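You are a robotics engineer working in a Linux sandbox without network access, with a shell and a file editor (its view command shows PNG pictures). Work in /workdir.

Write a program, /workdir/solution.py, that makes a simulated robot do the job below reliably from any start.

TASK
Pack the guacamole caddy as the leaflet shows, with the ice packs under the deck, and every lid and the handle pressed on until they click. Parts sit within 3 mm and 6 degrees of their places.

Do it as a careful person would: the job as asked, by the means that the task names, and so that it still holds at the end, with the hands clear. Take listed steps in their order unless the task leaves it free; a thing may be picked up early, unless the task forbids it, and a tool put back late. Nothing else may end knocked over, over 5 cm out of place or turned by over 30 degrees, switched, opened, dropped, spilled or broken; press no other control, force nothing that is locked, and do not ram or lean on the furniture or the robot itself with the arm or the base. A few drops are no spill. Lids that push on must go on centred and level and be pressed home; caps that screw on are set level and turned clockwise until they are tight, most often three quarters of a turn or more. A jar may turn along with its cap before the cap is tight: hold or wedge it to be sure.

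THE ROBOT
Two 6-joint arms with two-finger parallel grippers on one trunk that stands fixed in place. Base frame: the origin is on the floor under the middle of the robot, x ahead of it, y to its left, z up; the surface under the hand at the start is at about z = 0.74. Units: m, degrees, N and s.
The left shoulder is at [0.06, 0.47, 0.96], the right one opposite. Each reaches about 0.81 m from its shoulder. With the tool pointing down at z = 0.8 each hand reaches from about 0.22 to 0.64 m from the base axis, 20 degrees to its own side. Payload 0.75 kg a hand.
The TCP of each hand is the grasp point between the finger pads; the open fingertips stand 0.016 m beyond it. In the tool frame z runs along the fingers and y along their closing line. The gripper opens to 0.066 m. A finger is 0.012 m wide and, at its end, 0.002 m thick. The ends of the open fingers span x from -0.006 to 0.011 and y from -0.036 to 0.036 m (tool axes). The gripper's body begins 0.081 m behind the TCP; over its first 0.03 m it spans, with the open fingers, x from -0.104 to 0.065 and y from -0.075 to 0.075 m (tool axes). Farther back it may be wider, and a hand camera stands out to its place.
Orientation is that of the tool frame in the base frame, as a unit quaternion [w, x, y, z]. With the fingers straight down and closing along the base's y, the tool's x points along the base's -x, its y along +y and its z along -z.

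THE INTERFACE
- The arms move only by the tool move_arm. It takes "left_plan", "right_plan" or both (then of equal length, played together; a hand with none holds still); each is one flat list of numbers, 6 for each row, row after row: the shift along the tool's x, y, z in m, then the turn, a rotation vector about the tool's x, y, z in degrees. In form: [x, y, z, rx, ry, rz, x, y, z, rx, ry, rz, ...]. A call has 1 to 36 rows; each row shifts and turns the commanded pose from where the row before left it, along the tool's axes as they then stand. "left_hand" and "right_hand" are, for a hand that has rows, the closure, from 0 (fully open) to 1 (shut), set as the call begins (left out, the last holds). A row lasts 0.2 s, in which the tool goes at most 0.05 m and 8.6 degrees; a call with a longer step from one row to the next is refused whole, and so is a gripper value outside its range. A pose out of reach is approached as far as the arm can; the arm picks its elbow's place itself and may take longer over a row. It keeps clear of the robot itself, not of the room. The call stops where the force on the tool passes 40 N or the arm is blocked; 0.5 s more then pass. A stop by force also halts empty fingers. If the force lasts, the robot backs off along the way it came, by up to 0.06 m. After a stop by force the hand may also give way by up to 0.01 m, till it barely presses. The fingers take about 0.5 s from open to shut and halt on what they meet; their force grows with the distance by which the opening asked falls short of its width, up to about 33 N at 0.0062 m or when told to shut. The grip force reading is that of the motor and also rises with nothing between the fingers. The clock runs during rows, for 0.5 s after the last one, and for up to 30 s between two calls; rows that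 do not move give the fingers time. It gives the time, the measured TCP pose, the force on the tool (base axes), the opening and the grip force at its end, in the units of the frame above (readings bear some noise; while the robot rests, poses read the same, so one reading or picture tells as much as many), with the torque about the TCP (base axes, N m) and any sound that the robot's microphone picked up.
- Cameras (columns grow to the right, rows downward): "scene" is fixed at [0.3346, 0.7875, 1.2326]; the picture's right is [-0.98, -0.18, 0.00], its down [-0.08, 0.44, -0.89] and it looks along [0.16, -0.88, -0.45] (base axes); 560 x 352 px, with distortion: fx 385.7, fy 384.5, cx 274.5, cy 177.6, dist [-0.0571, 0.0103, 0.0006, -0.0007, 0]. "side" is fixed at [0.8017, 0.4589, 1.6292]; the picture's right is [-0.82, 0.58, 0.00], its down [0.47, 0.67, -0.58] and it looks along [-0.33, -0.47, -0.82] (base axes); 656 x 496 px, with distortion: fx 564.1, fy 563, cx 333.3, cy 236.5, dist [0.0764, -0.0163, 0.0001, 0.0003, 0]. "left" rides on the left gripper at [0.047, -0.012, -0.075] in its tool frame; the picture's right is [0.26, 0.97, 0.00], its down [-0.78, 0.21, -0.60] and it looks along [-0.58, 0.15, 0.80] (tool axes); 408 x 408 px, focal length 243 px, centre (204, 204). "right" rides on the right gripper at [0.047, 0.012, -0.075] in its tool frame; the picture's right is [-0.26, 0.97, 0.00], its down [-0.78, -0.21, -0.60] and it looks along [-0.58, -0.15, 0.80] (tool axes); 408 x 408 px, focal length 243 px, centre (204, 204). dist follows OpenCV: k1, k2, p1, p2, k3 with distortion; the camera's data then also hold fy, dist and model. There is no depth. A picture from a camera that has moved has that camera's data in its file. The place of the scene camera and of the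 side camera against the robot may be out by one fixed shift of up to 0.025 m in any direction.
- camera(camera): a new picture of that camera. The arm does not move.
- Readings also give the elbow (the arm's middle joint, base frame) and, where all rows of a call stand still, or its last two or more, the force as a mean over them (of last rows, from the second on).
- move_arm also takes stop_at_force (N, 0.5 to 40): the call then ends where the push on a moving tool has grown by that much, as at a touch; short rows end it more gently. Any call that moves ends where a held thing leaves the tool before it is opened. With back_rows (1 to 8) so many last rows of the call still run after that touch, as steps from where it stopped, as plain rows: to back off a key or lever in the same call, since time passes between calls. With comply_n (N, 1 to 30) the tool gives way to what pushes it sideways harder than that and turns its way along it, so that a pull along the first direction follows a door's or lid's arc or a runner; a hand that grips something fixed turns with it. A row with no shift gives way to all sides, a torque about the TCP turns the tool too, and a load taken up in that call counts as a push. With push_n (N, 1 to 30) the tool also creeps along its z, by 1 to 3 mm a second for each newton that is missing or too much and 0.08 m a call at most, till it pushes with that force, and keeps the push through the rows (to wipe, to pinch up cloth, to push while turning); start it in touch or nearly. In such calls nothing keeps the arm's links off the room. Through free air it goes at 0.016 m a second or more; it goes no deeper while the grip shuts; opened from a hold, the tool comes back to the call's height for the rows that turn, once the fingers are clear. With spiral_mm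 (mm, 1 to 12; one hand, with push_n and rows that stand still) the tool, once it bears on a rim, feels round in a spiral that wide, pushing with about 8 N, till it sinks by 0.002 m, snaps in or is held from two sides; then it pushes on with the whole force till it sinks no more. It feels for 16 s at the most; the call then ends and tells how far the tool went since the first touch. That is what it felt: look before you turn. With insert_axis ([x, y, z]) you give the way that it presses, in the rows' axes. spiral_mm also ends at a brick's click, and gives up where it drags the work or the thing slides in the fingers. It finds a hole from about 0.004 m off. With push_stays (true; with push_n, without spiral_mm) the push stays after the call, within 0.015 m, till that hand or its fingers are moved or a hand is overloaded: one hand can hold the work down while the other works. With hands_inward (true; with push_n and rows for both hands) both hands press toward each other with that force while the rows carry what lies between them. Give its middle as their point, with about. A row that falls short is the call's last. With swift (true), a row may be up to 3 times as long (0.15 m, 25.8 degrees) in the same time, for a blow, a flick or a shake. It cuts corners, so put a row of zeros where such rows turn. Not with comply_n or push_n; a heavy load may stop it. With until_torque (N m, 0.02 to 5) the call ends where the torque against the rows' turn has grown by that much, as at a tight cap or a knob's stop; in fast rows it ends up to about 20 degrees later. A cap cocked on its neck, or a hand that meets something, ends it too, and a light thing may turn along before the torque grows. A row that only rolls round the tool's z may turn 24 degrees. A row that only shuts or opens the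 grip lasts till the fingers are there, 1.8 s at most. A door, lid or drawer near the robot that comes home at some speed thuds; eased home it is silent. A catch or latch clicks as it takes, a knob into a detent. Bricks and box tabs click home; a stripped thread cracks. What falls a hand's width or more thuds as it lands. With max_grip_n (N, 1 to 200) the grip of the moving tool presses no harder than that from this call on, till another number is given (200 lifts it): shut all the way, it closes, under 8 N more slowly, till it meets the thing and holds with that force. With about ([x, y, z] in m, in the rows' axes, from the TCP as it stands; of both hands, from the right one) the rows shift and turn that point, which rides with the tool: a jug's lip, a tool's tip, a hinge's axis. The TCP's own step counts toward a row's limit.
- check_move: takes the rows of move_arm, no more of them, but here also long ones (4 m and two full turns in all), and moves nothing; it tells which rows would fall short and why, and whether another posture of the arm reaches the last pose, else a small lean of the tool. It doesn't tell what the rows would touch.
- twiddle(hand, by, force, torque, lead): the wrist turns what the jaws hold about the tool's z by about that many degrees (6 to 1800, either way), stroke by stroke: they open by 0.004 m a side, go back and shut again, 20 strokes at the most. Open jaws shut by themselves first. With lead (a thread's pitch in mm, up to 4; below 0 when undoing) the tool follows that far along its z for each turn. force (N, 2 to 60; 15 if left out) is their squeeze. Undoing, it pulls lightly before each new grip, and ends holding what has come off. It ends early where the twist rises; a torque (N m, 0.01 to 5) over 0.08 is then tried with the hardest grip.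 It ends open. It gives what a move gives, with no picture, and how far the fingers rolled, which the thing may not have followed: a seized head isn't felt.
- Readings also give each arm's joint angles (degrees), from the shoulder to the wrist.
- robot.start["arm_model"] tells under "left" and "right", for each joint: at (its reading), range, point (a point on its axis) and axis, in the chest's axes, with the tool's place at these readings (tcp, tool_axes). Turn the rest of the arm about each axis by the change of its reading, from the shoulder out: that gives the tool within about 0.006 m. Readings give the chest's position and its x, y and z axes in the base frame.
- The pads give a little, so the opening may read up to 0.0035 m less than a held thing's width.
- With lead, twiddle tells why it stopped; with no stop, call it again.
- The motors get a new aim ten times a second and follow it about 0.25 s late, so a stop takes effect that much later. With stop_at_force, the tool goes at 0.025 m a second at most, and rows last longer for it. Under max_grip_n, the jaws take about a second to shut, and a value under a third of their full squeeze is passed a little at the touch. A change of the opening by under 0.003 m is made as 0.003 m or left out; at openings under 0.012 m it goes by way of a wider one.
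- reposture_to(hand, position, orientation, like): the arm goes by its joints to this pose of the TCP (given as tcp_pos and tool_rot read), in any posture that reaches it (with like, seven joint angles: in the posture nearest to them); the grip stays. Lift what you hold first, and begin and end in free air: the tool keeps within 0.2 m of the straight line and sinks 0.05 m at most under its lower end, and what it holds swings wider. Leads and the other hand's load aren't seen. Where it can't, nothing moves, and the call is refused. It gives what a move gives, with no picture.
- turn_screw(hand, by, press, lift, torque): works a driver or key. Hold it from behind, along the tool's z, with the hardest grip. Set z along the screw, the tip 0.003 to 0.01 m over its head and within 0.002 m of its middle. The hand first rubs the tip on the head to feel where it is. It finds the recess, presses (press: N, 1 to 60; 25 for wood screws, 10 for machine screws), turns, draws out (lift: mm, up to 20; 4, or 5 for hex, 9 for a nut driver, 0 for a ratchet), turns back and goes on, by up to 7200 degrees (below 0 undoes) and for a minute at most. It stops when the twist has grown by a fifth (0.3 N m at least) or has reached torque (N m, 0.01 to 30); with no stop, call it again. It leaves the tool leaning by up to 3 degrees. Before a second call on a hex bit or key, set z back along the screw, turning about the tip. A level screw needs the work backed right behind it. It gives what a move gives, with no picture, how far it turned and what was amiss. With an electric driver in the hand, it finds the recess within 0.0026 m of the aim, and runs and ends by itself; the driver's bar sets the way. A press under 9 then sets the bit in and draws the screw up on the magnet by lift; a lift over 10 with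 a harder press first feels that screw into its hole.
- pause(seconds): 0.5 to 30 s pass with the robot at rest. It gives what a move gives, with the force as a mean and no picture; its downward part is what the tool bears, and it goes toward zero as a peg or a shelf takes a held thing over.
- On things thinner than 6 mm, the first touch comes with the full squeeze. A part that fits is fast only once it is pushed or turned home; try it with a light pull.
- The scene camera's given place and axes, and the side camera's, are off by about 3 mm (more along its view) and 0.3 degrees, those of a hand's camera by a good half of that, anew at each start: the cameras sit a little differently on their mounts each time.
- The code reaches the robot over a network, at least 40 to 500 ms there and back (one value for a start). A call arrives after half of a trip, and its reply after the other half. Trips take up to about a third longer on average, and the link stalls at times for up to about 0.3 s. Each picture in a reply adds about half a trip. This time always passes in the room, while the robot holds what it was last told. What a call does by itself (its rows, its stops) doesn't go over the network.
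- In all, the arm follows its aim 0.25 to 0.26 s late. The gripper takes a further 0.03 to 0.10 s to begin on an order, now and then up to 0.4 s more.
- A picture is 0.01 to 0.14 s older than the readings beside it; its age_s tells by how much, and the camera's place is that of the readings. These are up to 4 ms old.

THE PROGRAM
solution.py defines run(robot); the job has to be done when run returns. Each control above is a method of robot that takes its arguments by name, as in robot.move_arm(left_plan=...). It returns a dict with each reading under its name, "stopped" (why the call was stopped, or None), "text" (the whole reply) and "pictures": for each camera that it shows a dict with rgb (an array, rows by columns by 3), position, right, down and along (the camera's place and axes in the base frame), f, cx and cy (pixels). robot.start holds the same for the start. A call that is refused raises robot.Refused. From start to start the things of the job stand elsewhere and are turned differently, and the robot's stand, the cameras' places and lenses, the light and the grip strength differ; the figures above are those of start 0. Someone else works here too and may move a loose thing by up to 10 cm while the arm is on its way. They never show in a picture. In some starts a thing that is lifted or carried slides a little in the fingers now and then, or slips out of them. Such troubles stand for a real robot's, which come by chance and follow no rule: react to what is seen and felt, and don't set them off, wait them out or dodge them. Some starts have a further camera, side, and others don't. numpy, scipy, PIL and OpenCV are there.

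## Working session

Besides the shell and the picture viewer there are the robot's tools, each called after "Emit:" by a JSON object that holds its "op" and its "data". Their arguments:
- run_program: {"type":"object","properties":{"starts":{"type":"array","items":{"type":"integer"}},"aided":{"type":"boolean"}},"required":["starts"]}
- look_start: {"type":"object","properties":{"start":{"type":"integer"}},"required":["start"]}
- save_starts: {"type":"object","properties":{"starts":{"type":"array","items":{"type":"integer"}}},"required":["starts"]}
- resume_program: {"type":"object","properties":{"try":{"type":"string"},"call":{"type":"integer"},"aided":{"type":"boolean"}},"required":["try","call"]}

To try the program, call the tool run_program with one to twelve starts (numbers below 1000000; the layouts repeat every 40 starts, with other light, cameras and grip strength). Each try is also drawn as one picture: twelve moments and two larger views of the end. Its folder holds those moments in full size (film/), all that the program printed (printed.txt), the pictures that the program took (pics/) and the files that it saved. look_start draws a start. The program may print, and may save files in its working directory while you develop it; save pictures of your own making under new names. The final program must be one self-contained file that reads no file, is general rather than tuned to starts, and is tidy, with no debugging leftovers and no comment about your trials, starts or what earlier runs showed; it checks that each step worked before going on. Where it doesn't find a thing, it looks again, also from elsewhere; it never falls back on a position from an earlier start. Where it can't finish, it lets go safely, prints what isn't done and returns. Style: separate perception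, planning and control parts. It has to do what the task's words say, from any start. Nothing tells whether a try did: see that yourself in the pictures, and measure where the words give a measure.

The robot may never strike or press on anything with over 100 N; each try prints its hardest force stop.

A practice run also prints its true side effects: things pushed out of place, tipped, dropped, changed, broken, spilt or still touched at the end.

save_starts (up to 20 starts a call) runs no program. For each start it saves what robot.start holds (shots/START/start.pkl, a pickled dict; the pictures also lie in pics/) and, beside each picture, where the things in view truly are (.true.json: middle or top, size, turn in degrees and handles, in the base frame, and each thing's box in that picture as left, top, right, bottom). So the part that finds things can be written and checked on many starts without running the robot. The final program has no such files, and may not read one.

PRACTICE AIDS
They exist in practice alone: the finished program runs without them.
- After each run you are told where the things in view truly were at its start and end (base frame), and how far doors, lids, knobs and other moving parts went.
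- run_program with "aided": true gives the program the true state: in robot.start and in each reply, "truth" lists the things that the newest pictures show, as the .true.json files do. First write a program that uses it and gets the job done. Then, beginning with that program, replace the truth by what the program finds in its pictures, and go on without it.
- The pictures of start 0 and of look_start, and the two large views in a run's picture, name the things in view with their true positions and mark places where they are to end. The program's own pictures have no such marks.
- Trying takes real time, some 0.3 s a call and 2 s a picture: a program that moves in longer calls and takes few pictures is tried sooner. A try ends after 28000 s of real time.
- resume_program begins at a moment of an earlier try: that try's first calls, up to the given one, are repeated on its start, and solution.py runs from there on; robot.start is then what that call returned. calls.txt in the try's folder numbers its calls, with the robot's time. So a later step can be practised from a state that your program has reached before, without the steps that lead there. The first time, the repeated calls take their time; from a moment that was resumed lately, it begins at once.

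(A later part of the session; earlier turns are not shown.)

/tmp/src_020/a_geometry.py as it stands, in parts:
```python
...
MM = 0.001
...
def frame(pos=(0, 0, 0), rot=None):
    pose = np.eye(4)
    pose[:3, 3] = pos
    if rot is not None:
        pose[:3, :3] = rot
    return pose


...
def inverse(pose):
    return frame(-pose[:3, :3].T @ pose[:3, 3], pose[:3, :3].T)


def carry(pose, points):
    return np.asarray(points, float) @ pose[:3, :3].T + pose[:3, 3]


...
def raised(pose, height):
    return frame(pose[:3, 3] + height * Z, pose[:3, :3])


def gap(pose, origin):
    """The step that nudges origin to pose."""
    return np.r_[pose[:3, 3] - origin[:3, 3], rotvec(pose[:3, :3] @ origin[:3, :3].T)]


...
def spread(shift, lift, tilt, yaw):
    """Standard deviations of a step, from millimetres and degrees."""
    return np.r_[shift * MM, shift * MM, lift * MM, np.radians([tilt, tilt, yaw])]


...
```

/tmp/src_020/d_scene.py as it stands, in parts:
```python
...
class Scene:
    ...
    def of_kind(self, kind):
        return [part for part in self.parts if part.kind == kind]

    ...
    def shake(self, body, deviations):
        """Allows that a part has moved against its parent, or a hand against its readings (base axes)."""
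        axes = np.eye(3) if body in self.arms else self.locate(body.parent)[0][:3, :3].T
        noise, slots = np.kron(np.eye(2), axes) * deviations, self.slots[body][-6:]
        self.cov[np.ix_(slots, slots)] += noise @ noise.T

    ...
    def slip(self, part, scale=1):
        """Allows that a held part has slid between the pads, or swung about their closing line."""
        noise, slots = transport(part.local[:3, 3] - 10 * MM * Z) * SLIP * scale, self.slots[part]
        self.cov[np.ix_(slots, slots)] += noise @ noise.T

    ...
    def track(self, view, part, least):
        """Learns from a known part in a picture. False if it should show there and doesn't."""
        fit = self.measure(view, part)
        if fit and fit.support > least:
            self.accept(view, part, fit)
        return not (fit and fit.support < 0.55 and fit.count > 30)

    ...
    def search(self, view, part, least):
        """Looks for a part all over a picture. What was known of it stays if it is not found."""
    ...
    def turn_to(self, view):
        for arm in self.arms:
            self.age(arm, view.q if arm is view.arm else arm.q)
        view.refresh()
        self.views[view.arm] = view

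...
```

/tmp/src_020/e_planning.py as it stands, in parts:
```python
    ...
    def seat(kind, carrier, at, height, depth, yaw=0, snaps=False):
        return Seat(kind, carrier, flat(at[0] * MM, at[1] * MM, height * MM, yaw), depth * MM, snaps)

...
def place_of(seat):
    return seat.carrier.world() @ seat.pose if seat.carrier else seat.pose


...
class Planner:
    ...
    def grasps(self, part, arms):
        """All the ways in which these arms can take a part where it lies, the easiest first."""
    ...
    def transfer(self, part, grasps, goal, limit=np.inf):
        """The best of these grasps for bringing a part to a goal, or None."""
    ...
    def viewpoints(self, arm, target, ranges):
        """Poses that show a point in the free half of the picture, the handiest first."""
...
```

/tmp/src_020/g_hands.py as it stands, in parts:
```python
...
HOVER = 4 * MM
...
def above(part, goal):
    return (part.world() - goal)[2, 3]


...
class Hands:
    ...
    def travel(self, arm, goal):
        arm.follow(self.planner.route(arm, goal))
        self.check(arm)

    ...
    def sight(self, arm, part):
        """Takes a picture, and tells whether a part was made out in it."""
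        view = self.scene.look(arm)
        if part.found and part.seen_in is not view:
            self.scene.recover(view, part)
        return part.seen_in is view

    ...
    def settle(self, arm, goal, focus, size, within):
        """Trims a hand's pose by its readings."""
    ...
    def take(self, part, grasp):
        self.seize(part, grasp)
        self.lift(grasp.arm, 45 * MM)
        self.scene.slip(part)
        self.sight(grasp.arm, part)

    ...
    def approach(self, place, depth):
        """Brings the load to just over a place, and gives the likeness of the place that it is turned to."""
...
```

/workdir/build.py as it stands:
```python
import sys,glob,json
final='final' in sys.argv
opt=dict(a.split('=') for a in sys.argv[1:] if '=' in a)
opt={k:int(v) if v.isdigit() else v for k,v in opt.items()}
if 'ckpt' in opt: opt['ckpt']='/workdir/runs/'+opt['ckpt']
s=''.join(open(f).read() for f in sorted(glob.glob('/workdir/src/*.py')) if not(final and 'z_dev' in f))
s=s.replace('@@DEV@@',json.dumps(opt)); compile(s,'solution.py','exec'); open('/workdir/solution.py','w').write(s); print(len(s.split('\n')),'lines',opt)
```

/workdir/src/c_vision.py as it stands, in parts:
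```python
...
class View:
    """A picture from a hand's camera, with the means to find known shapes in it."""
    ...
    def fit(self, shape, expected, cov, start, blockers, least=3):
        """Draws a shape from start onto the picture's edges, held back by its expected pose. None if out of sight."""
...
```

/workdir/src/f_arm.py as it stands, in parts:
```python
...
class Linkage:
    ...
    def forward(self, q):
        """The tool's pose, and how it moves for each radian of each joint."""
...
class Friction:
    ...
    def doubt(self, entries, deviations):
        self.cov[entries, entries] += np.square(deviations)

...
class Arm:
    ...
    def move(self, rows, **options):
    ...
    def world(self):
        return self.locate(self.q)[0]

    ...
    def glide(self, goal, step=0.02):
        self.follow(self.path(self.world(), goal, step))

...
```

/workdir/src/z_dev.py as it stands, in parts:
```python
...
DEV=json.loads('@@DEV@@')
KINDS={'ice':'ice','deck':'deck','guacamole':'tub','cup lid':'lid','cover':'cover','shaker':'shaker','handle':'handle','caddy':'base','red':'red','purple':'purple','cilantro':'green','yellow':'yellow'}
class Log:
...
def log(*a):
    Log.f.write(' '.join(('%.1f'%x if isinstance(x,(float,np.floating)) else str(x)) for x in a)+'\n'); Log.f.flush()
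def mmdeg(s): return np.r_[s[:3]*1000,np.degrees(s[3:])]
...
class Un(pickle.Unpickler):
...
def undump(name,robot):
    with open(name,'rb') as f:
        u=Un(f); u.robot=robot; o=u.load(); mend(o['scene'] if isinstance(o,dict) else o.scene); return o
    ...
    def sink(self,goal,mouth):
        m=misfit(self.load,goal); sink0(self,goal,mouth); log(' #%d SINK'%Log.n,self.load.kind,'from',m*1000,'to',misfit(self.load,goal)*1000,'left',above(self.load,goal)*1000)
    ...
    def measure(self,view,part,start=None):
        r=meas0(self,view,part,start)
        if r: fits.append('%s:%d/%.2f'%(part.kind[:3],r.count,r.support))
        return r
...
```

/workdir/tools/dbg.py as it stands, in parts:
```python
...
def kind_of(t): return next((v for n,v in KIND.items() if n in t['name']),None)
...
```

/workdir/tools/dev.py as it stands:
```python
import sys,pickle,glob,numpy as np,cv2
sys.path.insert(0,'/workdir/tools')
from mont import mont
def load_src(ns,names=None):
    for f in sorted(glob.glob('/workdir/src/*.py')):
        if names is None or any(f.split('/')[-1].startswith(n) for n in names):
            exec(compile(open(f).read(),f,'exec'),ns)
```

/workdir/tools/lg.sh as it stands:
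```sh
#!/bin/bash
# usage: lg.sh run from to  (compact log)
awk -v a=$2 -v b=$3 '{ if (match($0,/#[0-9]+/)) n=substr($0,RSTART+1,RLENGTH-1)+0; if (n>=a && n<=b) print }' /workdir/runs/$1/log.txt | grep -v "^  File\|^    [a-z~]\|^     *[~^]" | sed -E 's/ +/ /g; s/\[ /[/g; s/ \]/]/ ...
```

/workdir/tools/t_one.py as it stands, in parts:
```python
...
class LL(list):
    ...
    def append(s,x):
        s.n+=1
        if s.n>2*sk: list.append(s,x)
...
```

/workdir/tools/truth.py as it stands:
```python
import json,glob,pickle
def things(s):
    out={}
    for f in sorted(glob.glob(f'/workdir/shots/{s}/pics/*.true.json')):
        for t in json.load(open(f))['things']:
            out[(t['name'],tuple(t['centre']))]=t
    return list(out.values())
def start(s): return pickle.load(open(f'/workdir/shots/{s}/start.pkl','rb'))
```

```bash
cd /workdir && cat exp/stir.py; grep -l spiral runs/*/calls.txt; tail -5 runs/022_start4/calls.txt | cut -c1-200; ls runs/020_start4/ckpt* runs/020_start1/ckpt* | tr '\n' ' '; grep SINK runs/020_start1/log.txt | head -30 | awk '{printf "%s %s %s>%s L%s | ",$1,$3,$5,$7,$9}'
```

```text
H,sc,pl=P.hands,P.scene,P.planner; seat=P.seats[len(P.packed)]; goal0=place_of(seat)
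part=min((e for e in sc.of_kind(seat.kind) if e not in P.packed),key=lambda e:(e.parent is None,e.world()[0,3]))
g=pl.transfer(part,pl.grasps(part,sc.arms),goal0); H.take(part,g); arm=g.arm
like=H.approach(lambda:place_of(seat),seat.depth)
def truth():
    T=robot.camera(camera='left')['truth']; f=lambda k:[t for t in T if next((v for n,v in KINDS.items() if n in t['name']),0)==k]
    t=min(f(part.kind) or [dict(centre=[0,0,0],tilt=0)],key=lambda t:np.linalg.norm(t['centre']-part.world()[:3,3])); b=f('base')
    return 'T z%.0f t%d base%s'%(t['centre'][2]*1000,t['tilt'],b and np.array(b[0]['centre'][:2])*1000)
R=arm.peer
H.travel(R,next(pl.viewpoints(R,goal0[:3,3],(.24,.3))))
for k,(dx,dy) in enumerate(DEV.get('offs') and eval(DEV['offs']) or [(3,0),(-3,0),(0,3),(0,-3),(3,3),(-3,3),(-3,-3),(3,-3),(2,0),(-2,0),(0,2),(0,-2)]):
    goal=lambda:place_of(seat)@frame((dx*MM,dy*MM,0))@like
    arm.glide(raised(goal(),seat.depth+HOVER)@inverse(part.local),8*MM)
    H.settle(arm,raised(goal(),seat.depth+HOVER)@inverse(part.local),part.local[:3,3],part.size,.7*MM); sc.slip(part); H.sight(arm,part); H.sight(R,part)
    H.settle(arm,raised(goal(),seat.depth+HOVER)@inverse(part.local),part.local[:3,3],part.size,.7*MM)
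    H.sink(goal(),seat.depth-3*MM); a=above(part,goal())*1000; o='%s sink %.1f %s'%((dx,dy),a,truth())
    arm.stir(goal()[:3,3],part.local[:3,3],DEV.get('r',6)*MM,DEV.get('d',4)*MM); H.check(arm); o+=' | stir %.1f F%s'%(above(part,goal())*1000,arm.force)
    g2=goal().copy(); g2[:2,3]=part.world()[:2,3]; H.sink(g2,seat.depth-3*MM)
    log('EXP',o,'| end %.1f'%(above(part,goal())*1000),truth()); sc.shake(sc.base,spread(2,0,0,1))
292 539.3 s move_arm
293 539.5 s camera
294 544.2 s move_arm
295 548.5 s move_arm
296 548.6 s camera
runs/020_start1/ckpt000.pkl runs/020_start1/ckpt025.pkl runs/020_start1/ckpt045.pkl runs/020_start1/ckpt065.pkl runs/020_start1/ckpt077.pkl runs/020_start1/ckpt096.pkl runs/020_start1/ckpt1063.pkl runs/020_start1/ckpt1120.pkl runs/020_start1/ckpt216.pkl runs/020_start1/ckpt314.pkl runs/020_start1/ckpt325.pkl runs/020_start1/ckpt408.pkl runs/020_start1/ckpt430.pkl runs/020_start1/ckpt448.pkl runs/020_start1/ckpt549.pkl runs/020_start1/ckpt568.pkl runs/020_start1/ckpt676.pkl runs/020_start1/ckpt706.pkl runs/020_start1/ckpt736.pkl runs/020_start1/ckpt760.pkl runs/020_start1/ckpt788.pkl runs/020_start1/ckpt818.pkl runs/020_start1/ckpt864.pkl runs/020_start1/ckpt912.pkl runs/020_start1/ckpt962.pkl runs/020_start1/ckpt965.pkl runs/020_start4/ckpt000.pkl runs/020_start4/ckpt019.pkl runs/020_start4/ckpt039.pkl runs/020_start4/ckpt057.pkl runs/020_start4/ckpt069.pkl runs/020_start4/ckpt087.pkl runs/020_start4/ckpt175.pkl runs/020_start4/ckpt204.pkl runs/020_start4/ckpt222.pkl runs/020_start4/ckpt257.pkl runs/020_start4/ckpt275.pkl runs/020_start4/ckpt363.pkl runs/020_start4/ckpt415.pkl runs/020_start4/ckpt465.pkl runs/020_start4/ckpt515.pkl #42 tub 1.4>0.9 L1.6 | #62 cover 0.8>0.9 L1.1 | #93 ice 1.3>1.6 L1.4 | #126 ice 0.3>3.1 L4.2 | #137 ice 0.5>3.7 L4.6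 | #145 ice 0.5>2.9 L4.3 | #167 ice 1.0>2.2 L6.6 | #190 ice 0.8>2.5 L5.8 | #205 ice 0.8>2.9 L5.5 | #216 ice 0.5>2.1 L6.1 | #225 ice 0.3>2.5 L5.4 | #246 ice 0.3>1.7 L3.8 | #259 ice 0.2>2.3 L5.0 | #280 ice 0.5>3.6 L5.7 | #296 ice 0.4>1.9 L5.7 | #301 ice 0.2>1.9 L5.9 | #314 ice 0.3>1.9 L5.7 | #322 ice 1.6>1.5 L1.6 | #344 ice 0.5>2.1 L5.6 | #353 ice 0.3>0.4 L3.9 | #357 ice 0.6>2.4 L6.0 | #366 ice 0.7>1.8 L5.8 | #371 ice 0.3>2.6 L6.0 | #396 ice 0.3>1.3 L6.1 | #408 ice 0.3>0.6 L5.4 | #414 ice 0.6>2.9 L4.8 | #427 ice 0.3>0.6 L1.3 | #445 ice 1.4>1.1 L0.8 | #473 ice 0.5>2.7 L6.4 | #496 ice 1.0>2.0 L4.4 | 
```

```bash
cd /workdir && cat > exp/spiral.py <<'EOF'
H,sc,pl=P.hands,P.scene,P.planner; seat=P.seats[len(P.packed)]; goal0=place_of(seat)
part=min((e for e in sc.of_kind(seat.kind) if e not in P.packed),key=lambda e:(e.parent is None,e.world()[0,3]))
g=pl.transfer(part,pl.grasps(part,sc.arms),goal0); H.take(part,g); arm=g.arm
like=H.approach(lambda:place_of(seat),seat.depth)
def truth():
    T=robot.camera(camera='left')['truth']; f=lambda k:[t for t in T if next((v for n,v in KINDS.items() if n in t['name']),0)==k]
    t=min(f(part.kind) or [dict(centre=[0,0,0],tilt=0)],key=lambda t:np.linalg.norm(t['centre']-part.world()[:3,3])); b=f('base')
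    return 'T z%.0f t%d base%s'%(t['centre'][2]*1000,t['tilt'],b and np.array(b[0]['centre'][:2])*1000)
R=arm.peer
H.travel(R,next(pl.viewpoints(R,goal0[:3,3],(.24,.3))))
for k,(dx,dy) in enumerate([(3,0),(-3,0),(0,3),(0,-3),(3,3),(-3,3),(-3,-3),(3,-3)]):
    goal=lambda:place_of(seat)@frame((dx*MM,dy*MM,0))@like
    arm.glide(raised(goal(),seat.depth+HOVER)@inverse(part.local),8*MM)
    H.settle(arm,raised(goal(),seat.depth+HOVER)@inverse(part.local),part.local[:3,3],part.size,.7*MM); sc.slip(part); H.sight(arm,part); H.sight(R,part)
    H.settle(arm,raised(goal(),seat.depth+HOVER)@inverse(part.local),part.local[:3,3],part.size,.7*MM)
    H.sink(goal(),seat.depth-3*MM); a=above(part,goal())*1000; o='%s sink %.1f %s'%((dx,dy),a,truth())
    b=part.world(); t0=Log.t
    if a>2.5:
        arm.move(np.zeros((2,6)),push_n=DEV.get('n',6),spiral_mm=DEV.get('r',6),insert_axis=(-arm.world()[2,:3]).tolist())
        log('TEXT',Log.last['text'][:420].replace('\n',' | '))
        o+=' | spiral %.1f moved %s F%s dt %.0f'%(above(part,goal())*1000,(part.world()-b)[:3,3]*1000,arm.force,Log.t-t0)
        arm.aim=arm.linkage.forward(arm.q)[0]; arm.friction.doubt(np.arange(6), spread(5, 8, 1, 0.5))
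    log('EXP',o,truth()); sc.shake(sc.base,spread(2,0,0,1))
EOF
python build.py ckpt=020_start4/ckpt087.pkl exp=spiral
```

```text
2080 lines {'ckpt': '/workdir/runs/020_start4/ckpt087.pkl', 'exp': 'spiral'}
```

Emit:
{"op": "resume_program", "data": {"try": "020_start4", "call": 87, "aided": true}}

```text
start 4: the program ran to its end; ended at 458 s after 132 calls; force stops 0; side effects: caddy ice0 is still touched; picture: runs/023_start4/film.png
truly, at the start (base frame, m): blue ice pack middle [0.426, 0.312, 0.761], turned -46.0 degrees; blue ice pack middle [0.436, 0.166, 0.761], turned 170.0 degrees; white cup deck middle [0.65, 0.245, 0.765], turned -90.0 degrees; guacamole tub middle [0.472, 0.028, 0.777], turned 0.0 degrees; red tomato cup middle [0.63, -0.255, 0.777], turned -90.0 degrees; purple onion cup middle [0.712, -0.255, 0.777], turned -90.0 degrees; green cilantro cup middle [0.63, -0.34, 0.777], turned -90.0 degrees; yellow corn cup middle [0.728, -0.38, 0.777], turned -174.0 degrees; orange chili shaker middle [0.59, -0.405, 0.8], turned -90.0 degrees; green tub cover middle [0.436, -0.096, 0.764], turned -63.0 degrees; white cup lid middle [0.546, -0.255, 0.764], turned -90.0 degrees; white cup lid middle [0.546, -0.342, 0.764], turned -90.0 degrees; white cup lid middle [0.428, -0.215, 0.764], turned -108.0 degrees; white cup lid middle [0.439, -0.342, 0.764], turned -120.0 degrees; carrying handle middle [0.59, -0.458, 0.825], turned 0.0 degrees; long walnut board middle [0.59, -0.05, 0.758], turned -90.0 degrees
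truly, at the end (base frame, m): blue ice pack middle [0.54, -0.16, 0.765], turned 107.0 degrees; blue ice pack middle [0.436, 0.166, 0.761], turned 170.0 degrees; white cup deck middle [0.65, 0.245, 0.765], turned -90.0 degrees; guacamole tub middle [0.302, -0.135, 0.765], turned 14.0 degrees; red tomato cup middle [0.63, -0.255, 0.777], turned -90.0 degrees; purple onion cup middle [0.712, -0.255, 0.777], turned -90.0 degrees; green cilantro cup middle [0.63, -0.34, 0.777], turned -90.0 degrees; yellow corn cup middle [0.728, -0.38, 0.777], turned -174.0 degrees; orange chili shaker middle [0.59, -0.405, 0.8], turned -90.0 degrees; green tub cover middle [0.326, -0.315, 0.752], turned -1.0 degrees; white cup lid middle [0.546, -0.255, 0.764], turned -90.0 degrees; white cup lid middle [0.546, -0.342, 0.764], turned -90.0 degrees; white cup lid middle [0.428, -0.215, 0.764], turned -108.0 degrees; white cup lid middle [0.439, -0.342, 0.764], turned -120.0 degrees; carrying handle middle [0.59, -0.458, 0.825], turned 0.0 degrees; teal caddy base middle [0.516, -0.085, 0.78], turned -73.0 degrees
calls 219 pics 20 t 457.3 real 464 cpu 8
```

```bash
cd /workdir && grep -E "^EXP" runs/023_start4/log.txt | cut -c1-220; grep -E "^TEXT" runs/023_start4/log.txt | cut -c1-330 | head -3
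```

```text
EXP (3, 0) sink 5.6 T z770 t0 base[516. -80.] | spiral 0.3 moved [  1.  -11.1  -5.2] F[-4.3 -3.6  1.3] dt 18 T z765 t0 base[518. -85.]
EXP (-3, 0) sink 1.0 T z765 t0 base[518. -85.] T z765 t0 base[518. -85.]
EXP (0, 3) sink 5.4 T z770 t0 base[518. -85.] | spiral 0.3 moved [ 1.2 -6.9 -5.1] F[-2.2 -1.   2.3] dt 8 T z765 t0 base[517. -88.]
EXP (0, -3) sink 5.5 T z770 t0 base[518. -88.] | spiral 0.1 moved [-3.3 -5.3 -5.3] F[-2.2 -1.1  0.9] dt 8 T z765 t0 base[518. -88.]
EXP (3, 3) sink 7.4 T z772 t0 base[518. -88.] | spiral -0.1 moved [ 5.3 -8.6 -7.4] F[-2.2 -1.5  3.5] dt 14 T z765 t0 base[520. -90.]
EXP (-3, 3) sink 5.8 T z770 t0 base[520. -90.] | spiral 0.3 moved [-2.  -4.4 -5.5] F[-4.3 -5.4  6.2] dt 17 T z765 t1 base[515. -94.]
EXP (-3, -3) sink 5.5 T z770 t0 base[517. -88.] | spiral 2.9 moved [-0.8  5.2 -2.5] F[ -8.  -10.2   6.6] dt 18 T z768 t3 base[517. -86.]
EXP (3, -3) sink 5.7 T z770 t1 base[516. -84.] | spiral -0.1 moved [-2.8 -6.  -5.8] F[2.2 1.9 5. ] dt 9 T z765 t0 base[516. -85.]
TEXT t: 257.1 | left_tcp_pos: [0.4362, -0.0231, 0.9342] | left_tool_rot: [0.312, 0.371, 0.855, -0.185] | left_ft_force: [-0.3, 0.2, 1.1] | left_mean force: [-0.52, 0.55, 0.27] | left_torque: [0.02, -0.02, 0.01] | left_gripper_width: 0.0581 | left_gripper_force: 0.0 | left_joint angles: [52.2, 30.7, 0.0, 80.0, 2.9, 26.9, 3.1] | l
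TEXT t: 300.5 | left_tcp_pos: [0.4362, -0.0227, 0.933] | left_tool_rot: [0.311, 0.371, 0.855, -0.185] | left_ft_force: [0.3, 0.0, -0.1] | left_mean force: [-0.17, 0.18, 0.07] | left_torque: [-0.03, -0.03, 0.03] | left_gripper_width: 0.0581 | left_gripper_force: 0.0 | left_joint angles: [52.2, 30.8, 0.0, 80.0, 3.0, 26.8, 3.1] | l
TEXT t: 326.9 | left_tcp_pos: [0.4363, -0.0224, 0.933] | left_tool_rot: [0.311, 0.371, 0.855, -0.185] | left_ft_force: [0.1, -0.3, 0.7] | left_mean force: [-0.03, -0.02, 0.03] | left_torque: [-0.01, 0.02, -0.01] | left_gripper_width: 0.0581 | left_gripper_force: 0.1 | left_joint angles: [52.2, 30.8, 0.0, 80.0, 3.0, 26.9, 3.1] | 
```

```bash
cd /workdir && cat > tools/att.py <<'EOF'
import sys,re,glob
# usage: att.py RUNNO : per kind, per insert: heights left after each sink (s=spiral, *=snap)
from collections import defaultdict
R=defaultdict(list)
for d in sorted(glob.glob('/workdir/runs/%s_*'%sys.argv[1])):
    cur=None
    for l in open(d+'/log.txt'):
        if re.search(r' (set_down|take|draw) ',l): cur=None
        if ' insert ' in l: cur=[]; new=True
        if ('SINK' in l or 'FEEL' in l) and cur is not None:
            w=l.split(); k=w[2]; k='cup' if k in('red','green','purple','yellow') else k
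            if new: R[k].append(cur); new=False
            cur.append(('f' if 'FEEL' in l else '')+'%.0f'%float(w[-1]))
        if '-> snap' in l and cur: cur[-1]+='*' if 'True' in l else '!'
for k,v in R.items(): print(k,' '.join(','.join(c) for c in v))
EOF
python tools/att.py 020
```

```text
ice 4,5,4,7,6,6,6 5,4,5,6,6,6,6 6,4,6,6,6,6,5 5,1 6,4,4,6,1 7,5,8,5,4,5,5 0 0 0 0 8,4,4,6,6,4,6 5,5,1 4,6,1 4,1 5,0 0 5,1 5,5,4,5,-0 5,0
deck 12,12,1 6,-0 0 14,8,16 0 1 0
tub 1 31,1 0 1 1 1
cup -0 -0 0 0 -0 -0 0 0 -0 -0 0 1 -0 0 1 -0 -0 0 0 -0 0 0 0 24,0
cover 1* 1* 0* 1* 6,1* 1*
lid 5,3* 1* 18,18,18 18 1* 1* 0* 0* 0* 3* 1* 1* 1* 1* 2* -0* 1* 1* 1* 0* 1* 1* 4,5,4,2* 1* 1* 0*
shaker 1 1 1 48,0 1
handle 2* 3* 3*
```

```bash
cd /workdir/tools && cat > t_wide.py <<'EOF'
from dbg import *
import glob,re,sys
for d in sorted(glob.glob('/workdir/runs/020_start[%s]'%sys.argv[1])):
    n=0;out=[]
    for f in sorted(glob.glob(d+'/look*.pkl')):
        dd=undump(f,None); sc=dd['scene']
        held=[p for p in sc.parts if p.parent in sc.arms]
        if not held or held[0].kind=='base': continue
        p=held[0]; v=View(dd['arm'],dd['pic']); sc.turn_to(v)
        for q in sc.parts[:2]:
            if q is not p and q.found: sc.track(v,q,.63)
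        a=sc.measure(v,p); sc.slip(p,8); b=sc.measure(v,p); n+=1
        if a and b and b.support>a.support+.02:
            ts=[t for t in dd['truth'] or [] if kind_of(t)==p.kind]
            e=lambda fit:min([np.linalg.norm((carry(fit.pose,Z*p.shape.high[2]/2)-t['centre'])[:2])*1000 for t in ts],default=-1)
            g=mmdeg(gap(b.pose,a.pose))
            out.append('%s%s %s %d/%.2f>%d/%.2f d%.1f/%.1f e%.1f>%.1f'%(f[-7:-4],'' if p.parent is v.arm else 'W',p.kind[:3],a.count,a.support,b.count,b.support,np.linalg.norm(g[:3]),np.linalg.norm(g[3:]),e(a),e(b)))
    print(d[-1],n,len(out),' | '.join(out[:9]))
EOF
(python t_wide.py 1357 > /tmp/w1.txt & python t_wide.py 246 > /tmp/w2.txt; wait); cat /tmp/w1.txt /tmp/w2.txt
```

```text
1 184 1 467 ice 132/0.43>136/0.84 d4.3/4.3 e5.2>7.3
3 85 2 260 red 228/0.79>225/0.81 d0.4/0.6 e1.5>1.7 | 609W han 81/0.85>77/0.88 d0.5/0.2 e2.2>2.7
5 75 0 
7 108 0 
2 140 19 049 cov 99/0.89>98/0.92 d2.0/1.5 e2.6>2.5 | 101 ice 143/0.83>141/0.93 d3.3/3.1 e3.2>3.4 | 107 ice 141/0.84>144/0.91 d3.9/2.0 e3.8>5.3 | 112 ice 139/0.83>140/0.91 d2.6/2.8 e4.0>4.0 | 117 ice 139/0.83>143/0.89 d3.5/2.2 e3.9>5.3 | 122 ice 138/0.86>139/0.92 d2.0/2.1 e4.0>4.0 | 125 ice 139/0.84>138/0.92 d1.8/2.1 e3.5>3.5 | 130 ice 139/0.85>140/0.92 d1.8/2.1 e4.6>4.6 | 137 ice 140/0.84>139/0.92 d1.6/2.0 e4.1>4.1
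4 55 3 052 cov 94/0.53>91/0.91 d5.0/2.1 e7.6>7.1 | 081 ice 140/0.54>136/0.96 d4.2/3.8 e5.8>6.0 | 340 dec 336/0.81>339/0.94 d0.1/0.4 e9.3>9.3
6 82 3 077 ice 136/0.49>134/0.92 d5.8/1.1 e3.2>2.9 | 258 red 220/0.57>217/0.85 d5.3/0.6 e3.5>2.8 | 557W han 132/0.90>131/0.92 d1.3/0.5 e2.7>1.6
```

```bash
cd /workdir && grep '!call' runs/023_start4/log.txt | cut -c1-420 | head -8; grep -A1 "^EXP" runs/023_start4/log.txt | grep follow | cut -c1-130; tools/lg.sh 020_start7 158 166 150 | grep -v "doubt"
```

```text
   !call 140 move_arm stopped in row 2 (right hand): it sank and bears again, or is held from two sides; the commanded pose is now the measured one []
   !call 156 move_arm stopped in row 2 (right hand): it sank and bears again, or is held from two sides; the commanded pose is now the measured one []
   !call 170 move_arm stopped in row 2 (right hand): it sank and bears again, or is held from two sides; the commanded pose is now the measured one []
   !call 218 move_arm stopped in row 2 (right hand): it sank and bears again, or is held from two sides; the commanded pose is now the measured one []
    #112 follow  moved [ 1.4  5.6 15.2] err [ 2.   2.3  6.6  0.5 -0.7 -0.4] F [ 2.9  1.2 -2.1] w 54.1
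    #126 follow  moved [-4.2  2.5  9.3] err [ 0.3  1.4  1.3  0.3 -0.2 -0.2] F [ 4.8  4.2 -1.6] w 54.1
    #142 follow  moved [ 8.4  9.9 24.1] err [ 5.6  2.6 15.5  0.9 -1.4 -0.1] F [-4.4 -2.4 -1.7] w 54.1
    #158 follow  moved [-1.6  6.4 13.5] err [ 2.3  0.4  4.8  0.4 -0.6 -0.2] F [-1.6 -1.4 -2.3] w 54.1
    #172 follow  moved [ 0.1  4.3 21.8] err [ 5.1  2.5 12.7  1.  -1.2 -0.2] F [ 2.4  1.7 -1.8] w 54.1
    #188 follow  moved [ 5.5 11.8  9.4] err [-2.   7.2  0.8  0.5 -0.1  1.6] F [-0.4 -0.5 -0.6] w 54.1
    #204 follow  moved [-2.2  0.8  1.7] err [ 0.3  1.6 -4.3  0.1  0.1 -0.4] F [ 7.1  1.7 -1.4] w 54.1
 #158 follow moved [0.5 -0.9 58.5] err [0.5 -0.9 3. -0.1 -0.2 0.2] F [-2.4 -0.8 -0.9] w 58.1
#158 t303 verify right ice seat[540.9 -194.8 756.3]
 #159 look right bas:197/0.81 ice:113/0.86 red:36/0.88 lid:43/0.80
 err bas[2 -1 1] ice[3 0 0] red[4 0 0] lid[3 -1 0]
SEATED ice [0.2 -1. -0.2] tilt 0.4 yaw 0.6
== call 159 t 302.7 packed 1 cpu 51.6
#159 t303 fill seat[492.1 -47.8 756.]
#159 t303 seek ice
#159 t303 take ice left(0, 0)/h90/p5/c3.1
 #159 t303 travel right [280 -470 1020]/az-0/p0
 #160 follow moved [-265.4 -277.3 178.2] err [0.7 -1.2 -1.5 -0.1 0.2 0.2] F [1.3 -1.4 -0.7] w 58.1
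 #161 jaws 0.066 moved [0 0 0] err [0 0 0 0 0 0] F [0.3 0.1 -0.3] w 66.0
 #161 t311 travel left [502.3 117.8 838.5]/az-90/p5
 #162 follow moved [221.5 -261.7 -183.] err [0.4 1.1 1.8 0.1 0.1 0] F [-3.9 2.7 0.4] w 66.0
 #163 look left bas:360/0.81 dec:161/0.96 ice:50/0.86 ice:126/0.57 tub:54/0.86 red:33/0.89 pur:51/0.90 lid:28/0.89
 err bas[3 0 1] dec[4 1 0] ice[3 0 0] tub[3 -1 0] red[4 0 0] pur[4 0 0] lid[3 -1 0]t25/26
 recover ice ice:126/0.57 ice:126/0.58 ice:76/0.88 False [0 0 0 0 0 0]
#163 TROUBLE the ice is not where it was
== call 163 t 316.1 packed 1 cpu 55.1
#163 t316 fill seat[494.1 -47.2 756.]
#163 t316 seek ice
#163 t316 visit left ice 
 #163 t316 travel left [422.8 184.2 924.8]/az-38/p25
 #164 follow moved [-78.4 65.6 83.5] err [0.5 -1. -1.1 0 0 0] F [2.2 -2.6 0] w 66.0
 #165 look left bas:112/0.82 dec:321/0.91 pur:12/0.89 ice:80/0.96
 err bas[4 0 1] dec[4 1 0] ice[3 0 0] pur[4 0 0]
#165 t321 take ice left(0, 0)/h90/p5/c2.9
 #166 jaws 0.066 moved [0.1 0.5 -0.3] err [0.1 0.5 -0.3 0 0 0] F [1.5 -1.9 -0.6] w 66.0
 #166 t324 travel left [512.4 167.3 838.6]/az-89/p5
```

```bash
cd /workdir && sed -n 137,197p src/a_geometry.py; ls runs/010_start28 | head; python - <<'EOF'
import cv2,numpy as np,glob
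a=cv2.imread('/workdir/runs/020_start5/look629.jpg'); 
fs=sorted(glob.glob('/workdir/runs/020_start5/look6[23]*.jpg')); print([f[-7:-4] for f in fs])
fs4=sorted(glob.glob('/workdir/runs/020_start4/look3[67]*.jpg')); print([f[-7:-4] for f in fs4])
EOF
cat tools/t_survey.py | head -30
```

```text
    def distance(self, points):
        """Roughly how far points lie outside; below zero within."""
        local = (points - self.pose[:3, 3]) @ self.pose[:3, :3]
        z = local[..., 2]
        levels = self.rings[:, 0] + np.arange(len(self.rings)) * 1e-9
        a, b, r = (np.interp(z, levels, self.rings[:, i]) for i in (1, 2, 3))
        qx, qy = np.abs(local[..., 0]) - a + r, np.abs(local[..., 1]) - b + r
        side = np.hypot(np.maximum(qx, 0), np.maximum(qy, 0)) + np.minimum(np.maximum(qx, qy), 0) - r
        end = np.maximum(levels[0] - z, z - levels[-1])
        if self.hollow:
            return np.maximum(side, end - 1 * MM)
        return np.hypot(np.maximum(side, 0), np.maximum(end, 0)) + np.minimum(np.maximum(side, end), 0)


class Shape:
    """A part's form: lofts in the part's frame, whose origin is the middle of its foot; hull is points all over it."""

    def __init__(self, *lofts):
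        self.lofts = lofts
        self.points = np.concatenate([loft.points for loft in lofts])
        self.low, self.high = self.points.min(0), self.points.max(0)
        drawn = [loft for loft in lofts if not loft.plain]
        self.lines = [np.concatenate([loft.lines[i] for loft in drawn]) for i in range(5)]
        self.colours = np.concatenate([[loft.colour] * len(loft.lines[0]) for loft in drawn])
        hull = np.concatenate([np.linspace(a, b, int(np.linalg.norm(b - a) / (12 * MM)) + 1, endpoint=False)
                               for a, b in zip(*self.lines[:2])])
        self.hull = hull[np.unique(np.round(hull / (8 * MM)), axis=0, return_index=True)[1]]

    def distance(self, points):
        total = np.full(points.shape[:-1], np.inf)
        for loft in self.lofts:
            d = loft.distance(points)
            total = np.maximum(total, -d) if loft.hollow else np.minimum(total, d)
        return total

    def room(self, points):
        """How far each point lies off the part; for points well clear of it, off its box."""
        room = np.linalg.norm(np.maximum(np.maximum(self.low - points, points - self.high), 0), axis=-1)
        near = room < 30 * MM
        if near.any():
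            room[near] = self.distance(points[near])
        return room

    def blocks(self, eye, points):
        """Which of the points (in this part's frame) the part hides from the eye."""
        way = eye - points
        length = np.linalg.norm(way, axis=1)
        way = way / length[:, None]
        safe = np.where(np.abs(way) < 1e-9, 1e-9, way)
        t0, t1 = (self.low - points) / safe, (self.high - points) / safe
        enter = np.maximum(np.minimum(t0, t1).max(1), 1 * MM)
        leave = np.minimum(np.maximum(t0, t1).min(1), length)
        hit = np.flatnonzero(leave > enter)
        hidden = np.zeros(len(points), bool)
        if len(hit):
            counts = np.ceil((leave - enter)[hit] / (1.5 * MM)).astype(int)
            ray = np.repeat(hit, counts)
            index = np.arange(counts.sum()) - np.repeat(np.cumsum(counts) - counts, counts)
            probes = points[ray] + way[ray] * (enter[ray] + (index + 0.5) * 1.5 * MM)[:, None]
            hidden[ray[self.distance(probes) < -0.25 * MM]] = True
        return hidden
calls.txt
film
film.png
log.pkl
pics
printed.txt
solution.py
['620', '624', '630', '632', '634', '636', '638']
['360', '361', '368', '370', '373', '376', '379']
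from dbg import *
import truth as T
def run(s,show=False,verbose=False):
    f=f'010_start{s}/log.pkl' if s.isdigit() else s+'/survey.pkl'; L=pickle.load(open('/workdir/runs/'+f,'rb')); s=int(f.split('start')[1].split('/')[0])%40
    A={k:Arm(Fake(L['start']),k) for k in('left','right')}; sc=Scene(list(A.values())); V=[]; sc.arms[0].peer,sc.arms[1].peer=sc.arms[::-1]
    t0=time.time(); AG=[]; ag0=Scene.agreement
    sc.agreement=lambda v:(AG.append(ag0(sc,v)),AG[-1])[1]
    for p in L['pics']:
        a=A[p['side']]; a.q=a.linkage.solve(camera_pose(p['pic'])@inverse(a.mount)); a.width=p['width']
        if a.cast is None: a.cast=colour_cast(p['pic'])
        V.append(View(a,p['pic']))
    if verbose:
        f0=View.fit
        def fit(self,shape,*k,**kw):
            r=f0(self,shape,*k,**kw); print(' ',V.index(self),[n for n,x in SHAPES.items() if x is shape][0],r and '%d %.2f'%r[3:],end=';'); return r
        View.fit=fit
    sc.open_with(V); dt=time.time()-t0
    ts=T.things(s); dk=[t for t in ts if 'deck' in t['name']][0]['centre']
    ts=[t for t in ts if kind_of(t) not in(None,'base','board')]+[dict(name='caddy',centre=[dk[0]-.03,dk[1]-.295,.7805],tilt=0,yaw=-90)]
    P=[];Q=[];N=[]
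    for p in sc.parts:
        if not p.found: continue
        c=carry(p.world(),Z*p.shape.high[2]/2); t=min((t for t in ts if kind_of(t)==p.kind),key=lambda t:np.linalg.norm(c-t['centre'])); P.append(c);Q.append(t['centre']);N.append((p,t))
    P,Q=np.array(P),np.array(Q); d=P-Q; m=np.median(d,0); ok=np.linalg.norm(d-m,axis=1)<.02
    cp,cq=P[ok].mean(0),Q[ok].mean(0); a_,b_=P[ok]-cp,Q[ok]-cq; th=np.degrees(np.arctan2((b_[:,0]*a_[:,1]-b_[:,1]*a_[:,0]).sum(),(a_[:,:2]*b_[:,:2]).sum()))
    e=(P-cp-(Q-cq)@turn(Z,th).T)*1000; e[:,2]=d[:,2]*1000
    bad=[f'{p.kind}{x.round(1)}t{tilt_of(p.world()):.0f}/{t["tilt"]}' for (p,t),x in zip(N,e) if np.abs(x).max()>2 or abs(tilt_of(p.world())-t['tilt'])>4]
    be=(sc.ground.board[:2,3]-cp[:2]-((np.array([dk[0]-.06,dk[1]-.295,0])-cq)@turn(Z,th).T)[:2])*1000
    print(f'{s}: {dt:.0f}s off{((cp-cq)*1000)[:2].round(0)} {th:.1f} med {np.median(np.abs(e),0)} board{be.round(0)} ag{np.reshape(AG,(3,-1)).sum(1).round()}','MISSING',[p.kind for p in sc.parts if not p.found],*bad,flush=True)
    if show:[ WARN:0@0.033] global loadsave.cpp:275 findDecoder imread_('/workdir/runs/020_start5/look629.jpg'): can't open/read file: check file path/integrity
```

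```bash
cd /workdir/tools && python - <<'EOF'
from dbg import *
L=pickle.load(open('/workdir/runs/010_start28/log.pkl','rb'))
ims=[p['pic']['rgb'][::-1,::-1,::-1] for p in L['pics']]
r=[cv2.resize(cv2.imread('/workdir/runs/020_start5/look%s.jpg'%n),(408,408),interpolation=cv2.INTER_AREA) for n in('630','632')]
r+=[cv2.resize(cv2.imread('/workdir/runs/020_start4/look368.jpg'),(408,408),interpolation=cv2.INTER_AREA)]
cv2.imwrite('/workdir/view/a.png',np.vstack([np.hstack([ims[0],ims[1],ims[7]]),np.hstack(r)]))
import truth as T
print([t for t in T.things(28) if 'tub' in t['name'] and 'cover' not in t['name']])
EOF
```

```text
[{'name': 'guacamole tub', 'centre': [0.359, 0.119, 0.767], 'size': [0.054, 0.114, 0.05], 'yaw': 8.0, 'tilt': 83, 'foot_top_z': [0.737, 0.797], 'box': [367, 281, 395, 330]}]
```

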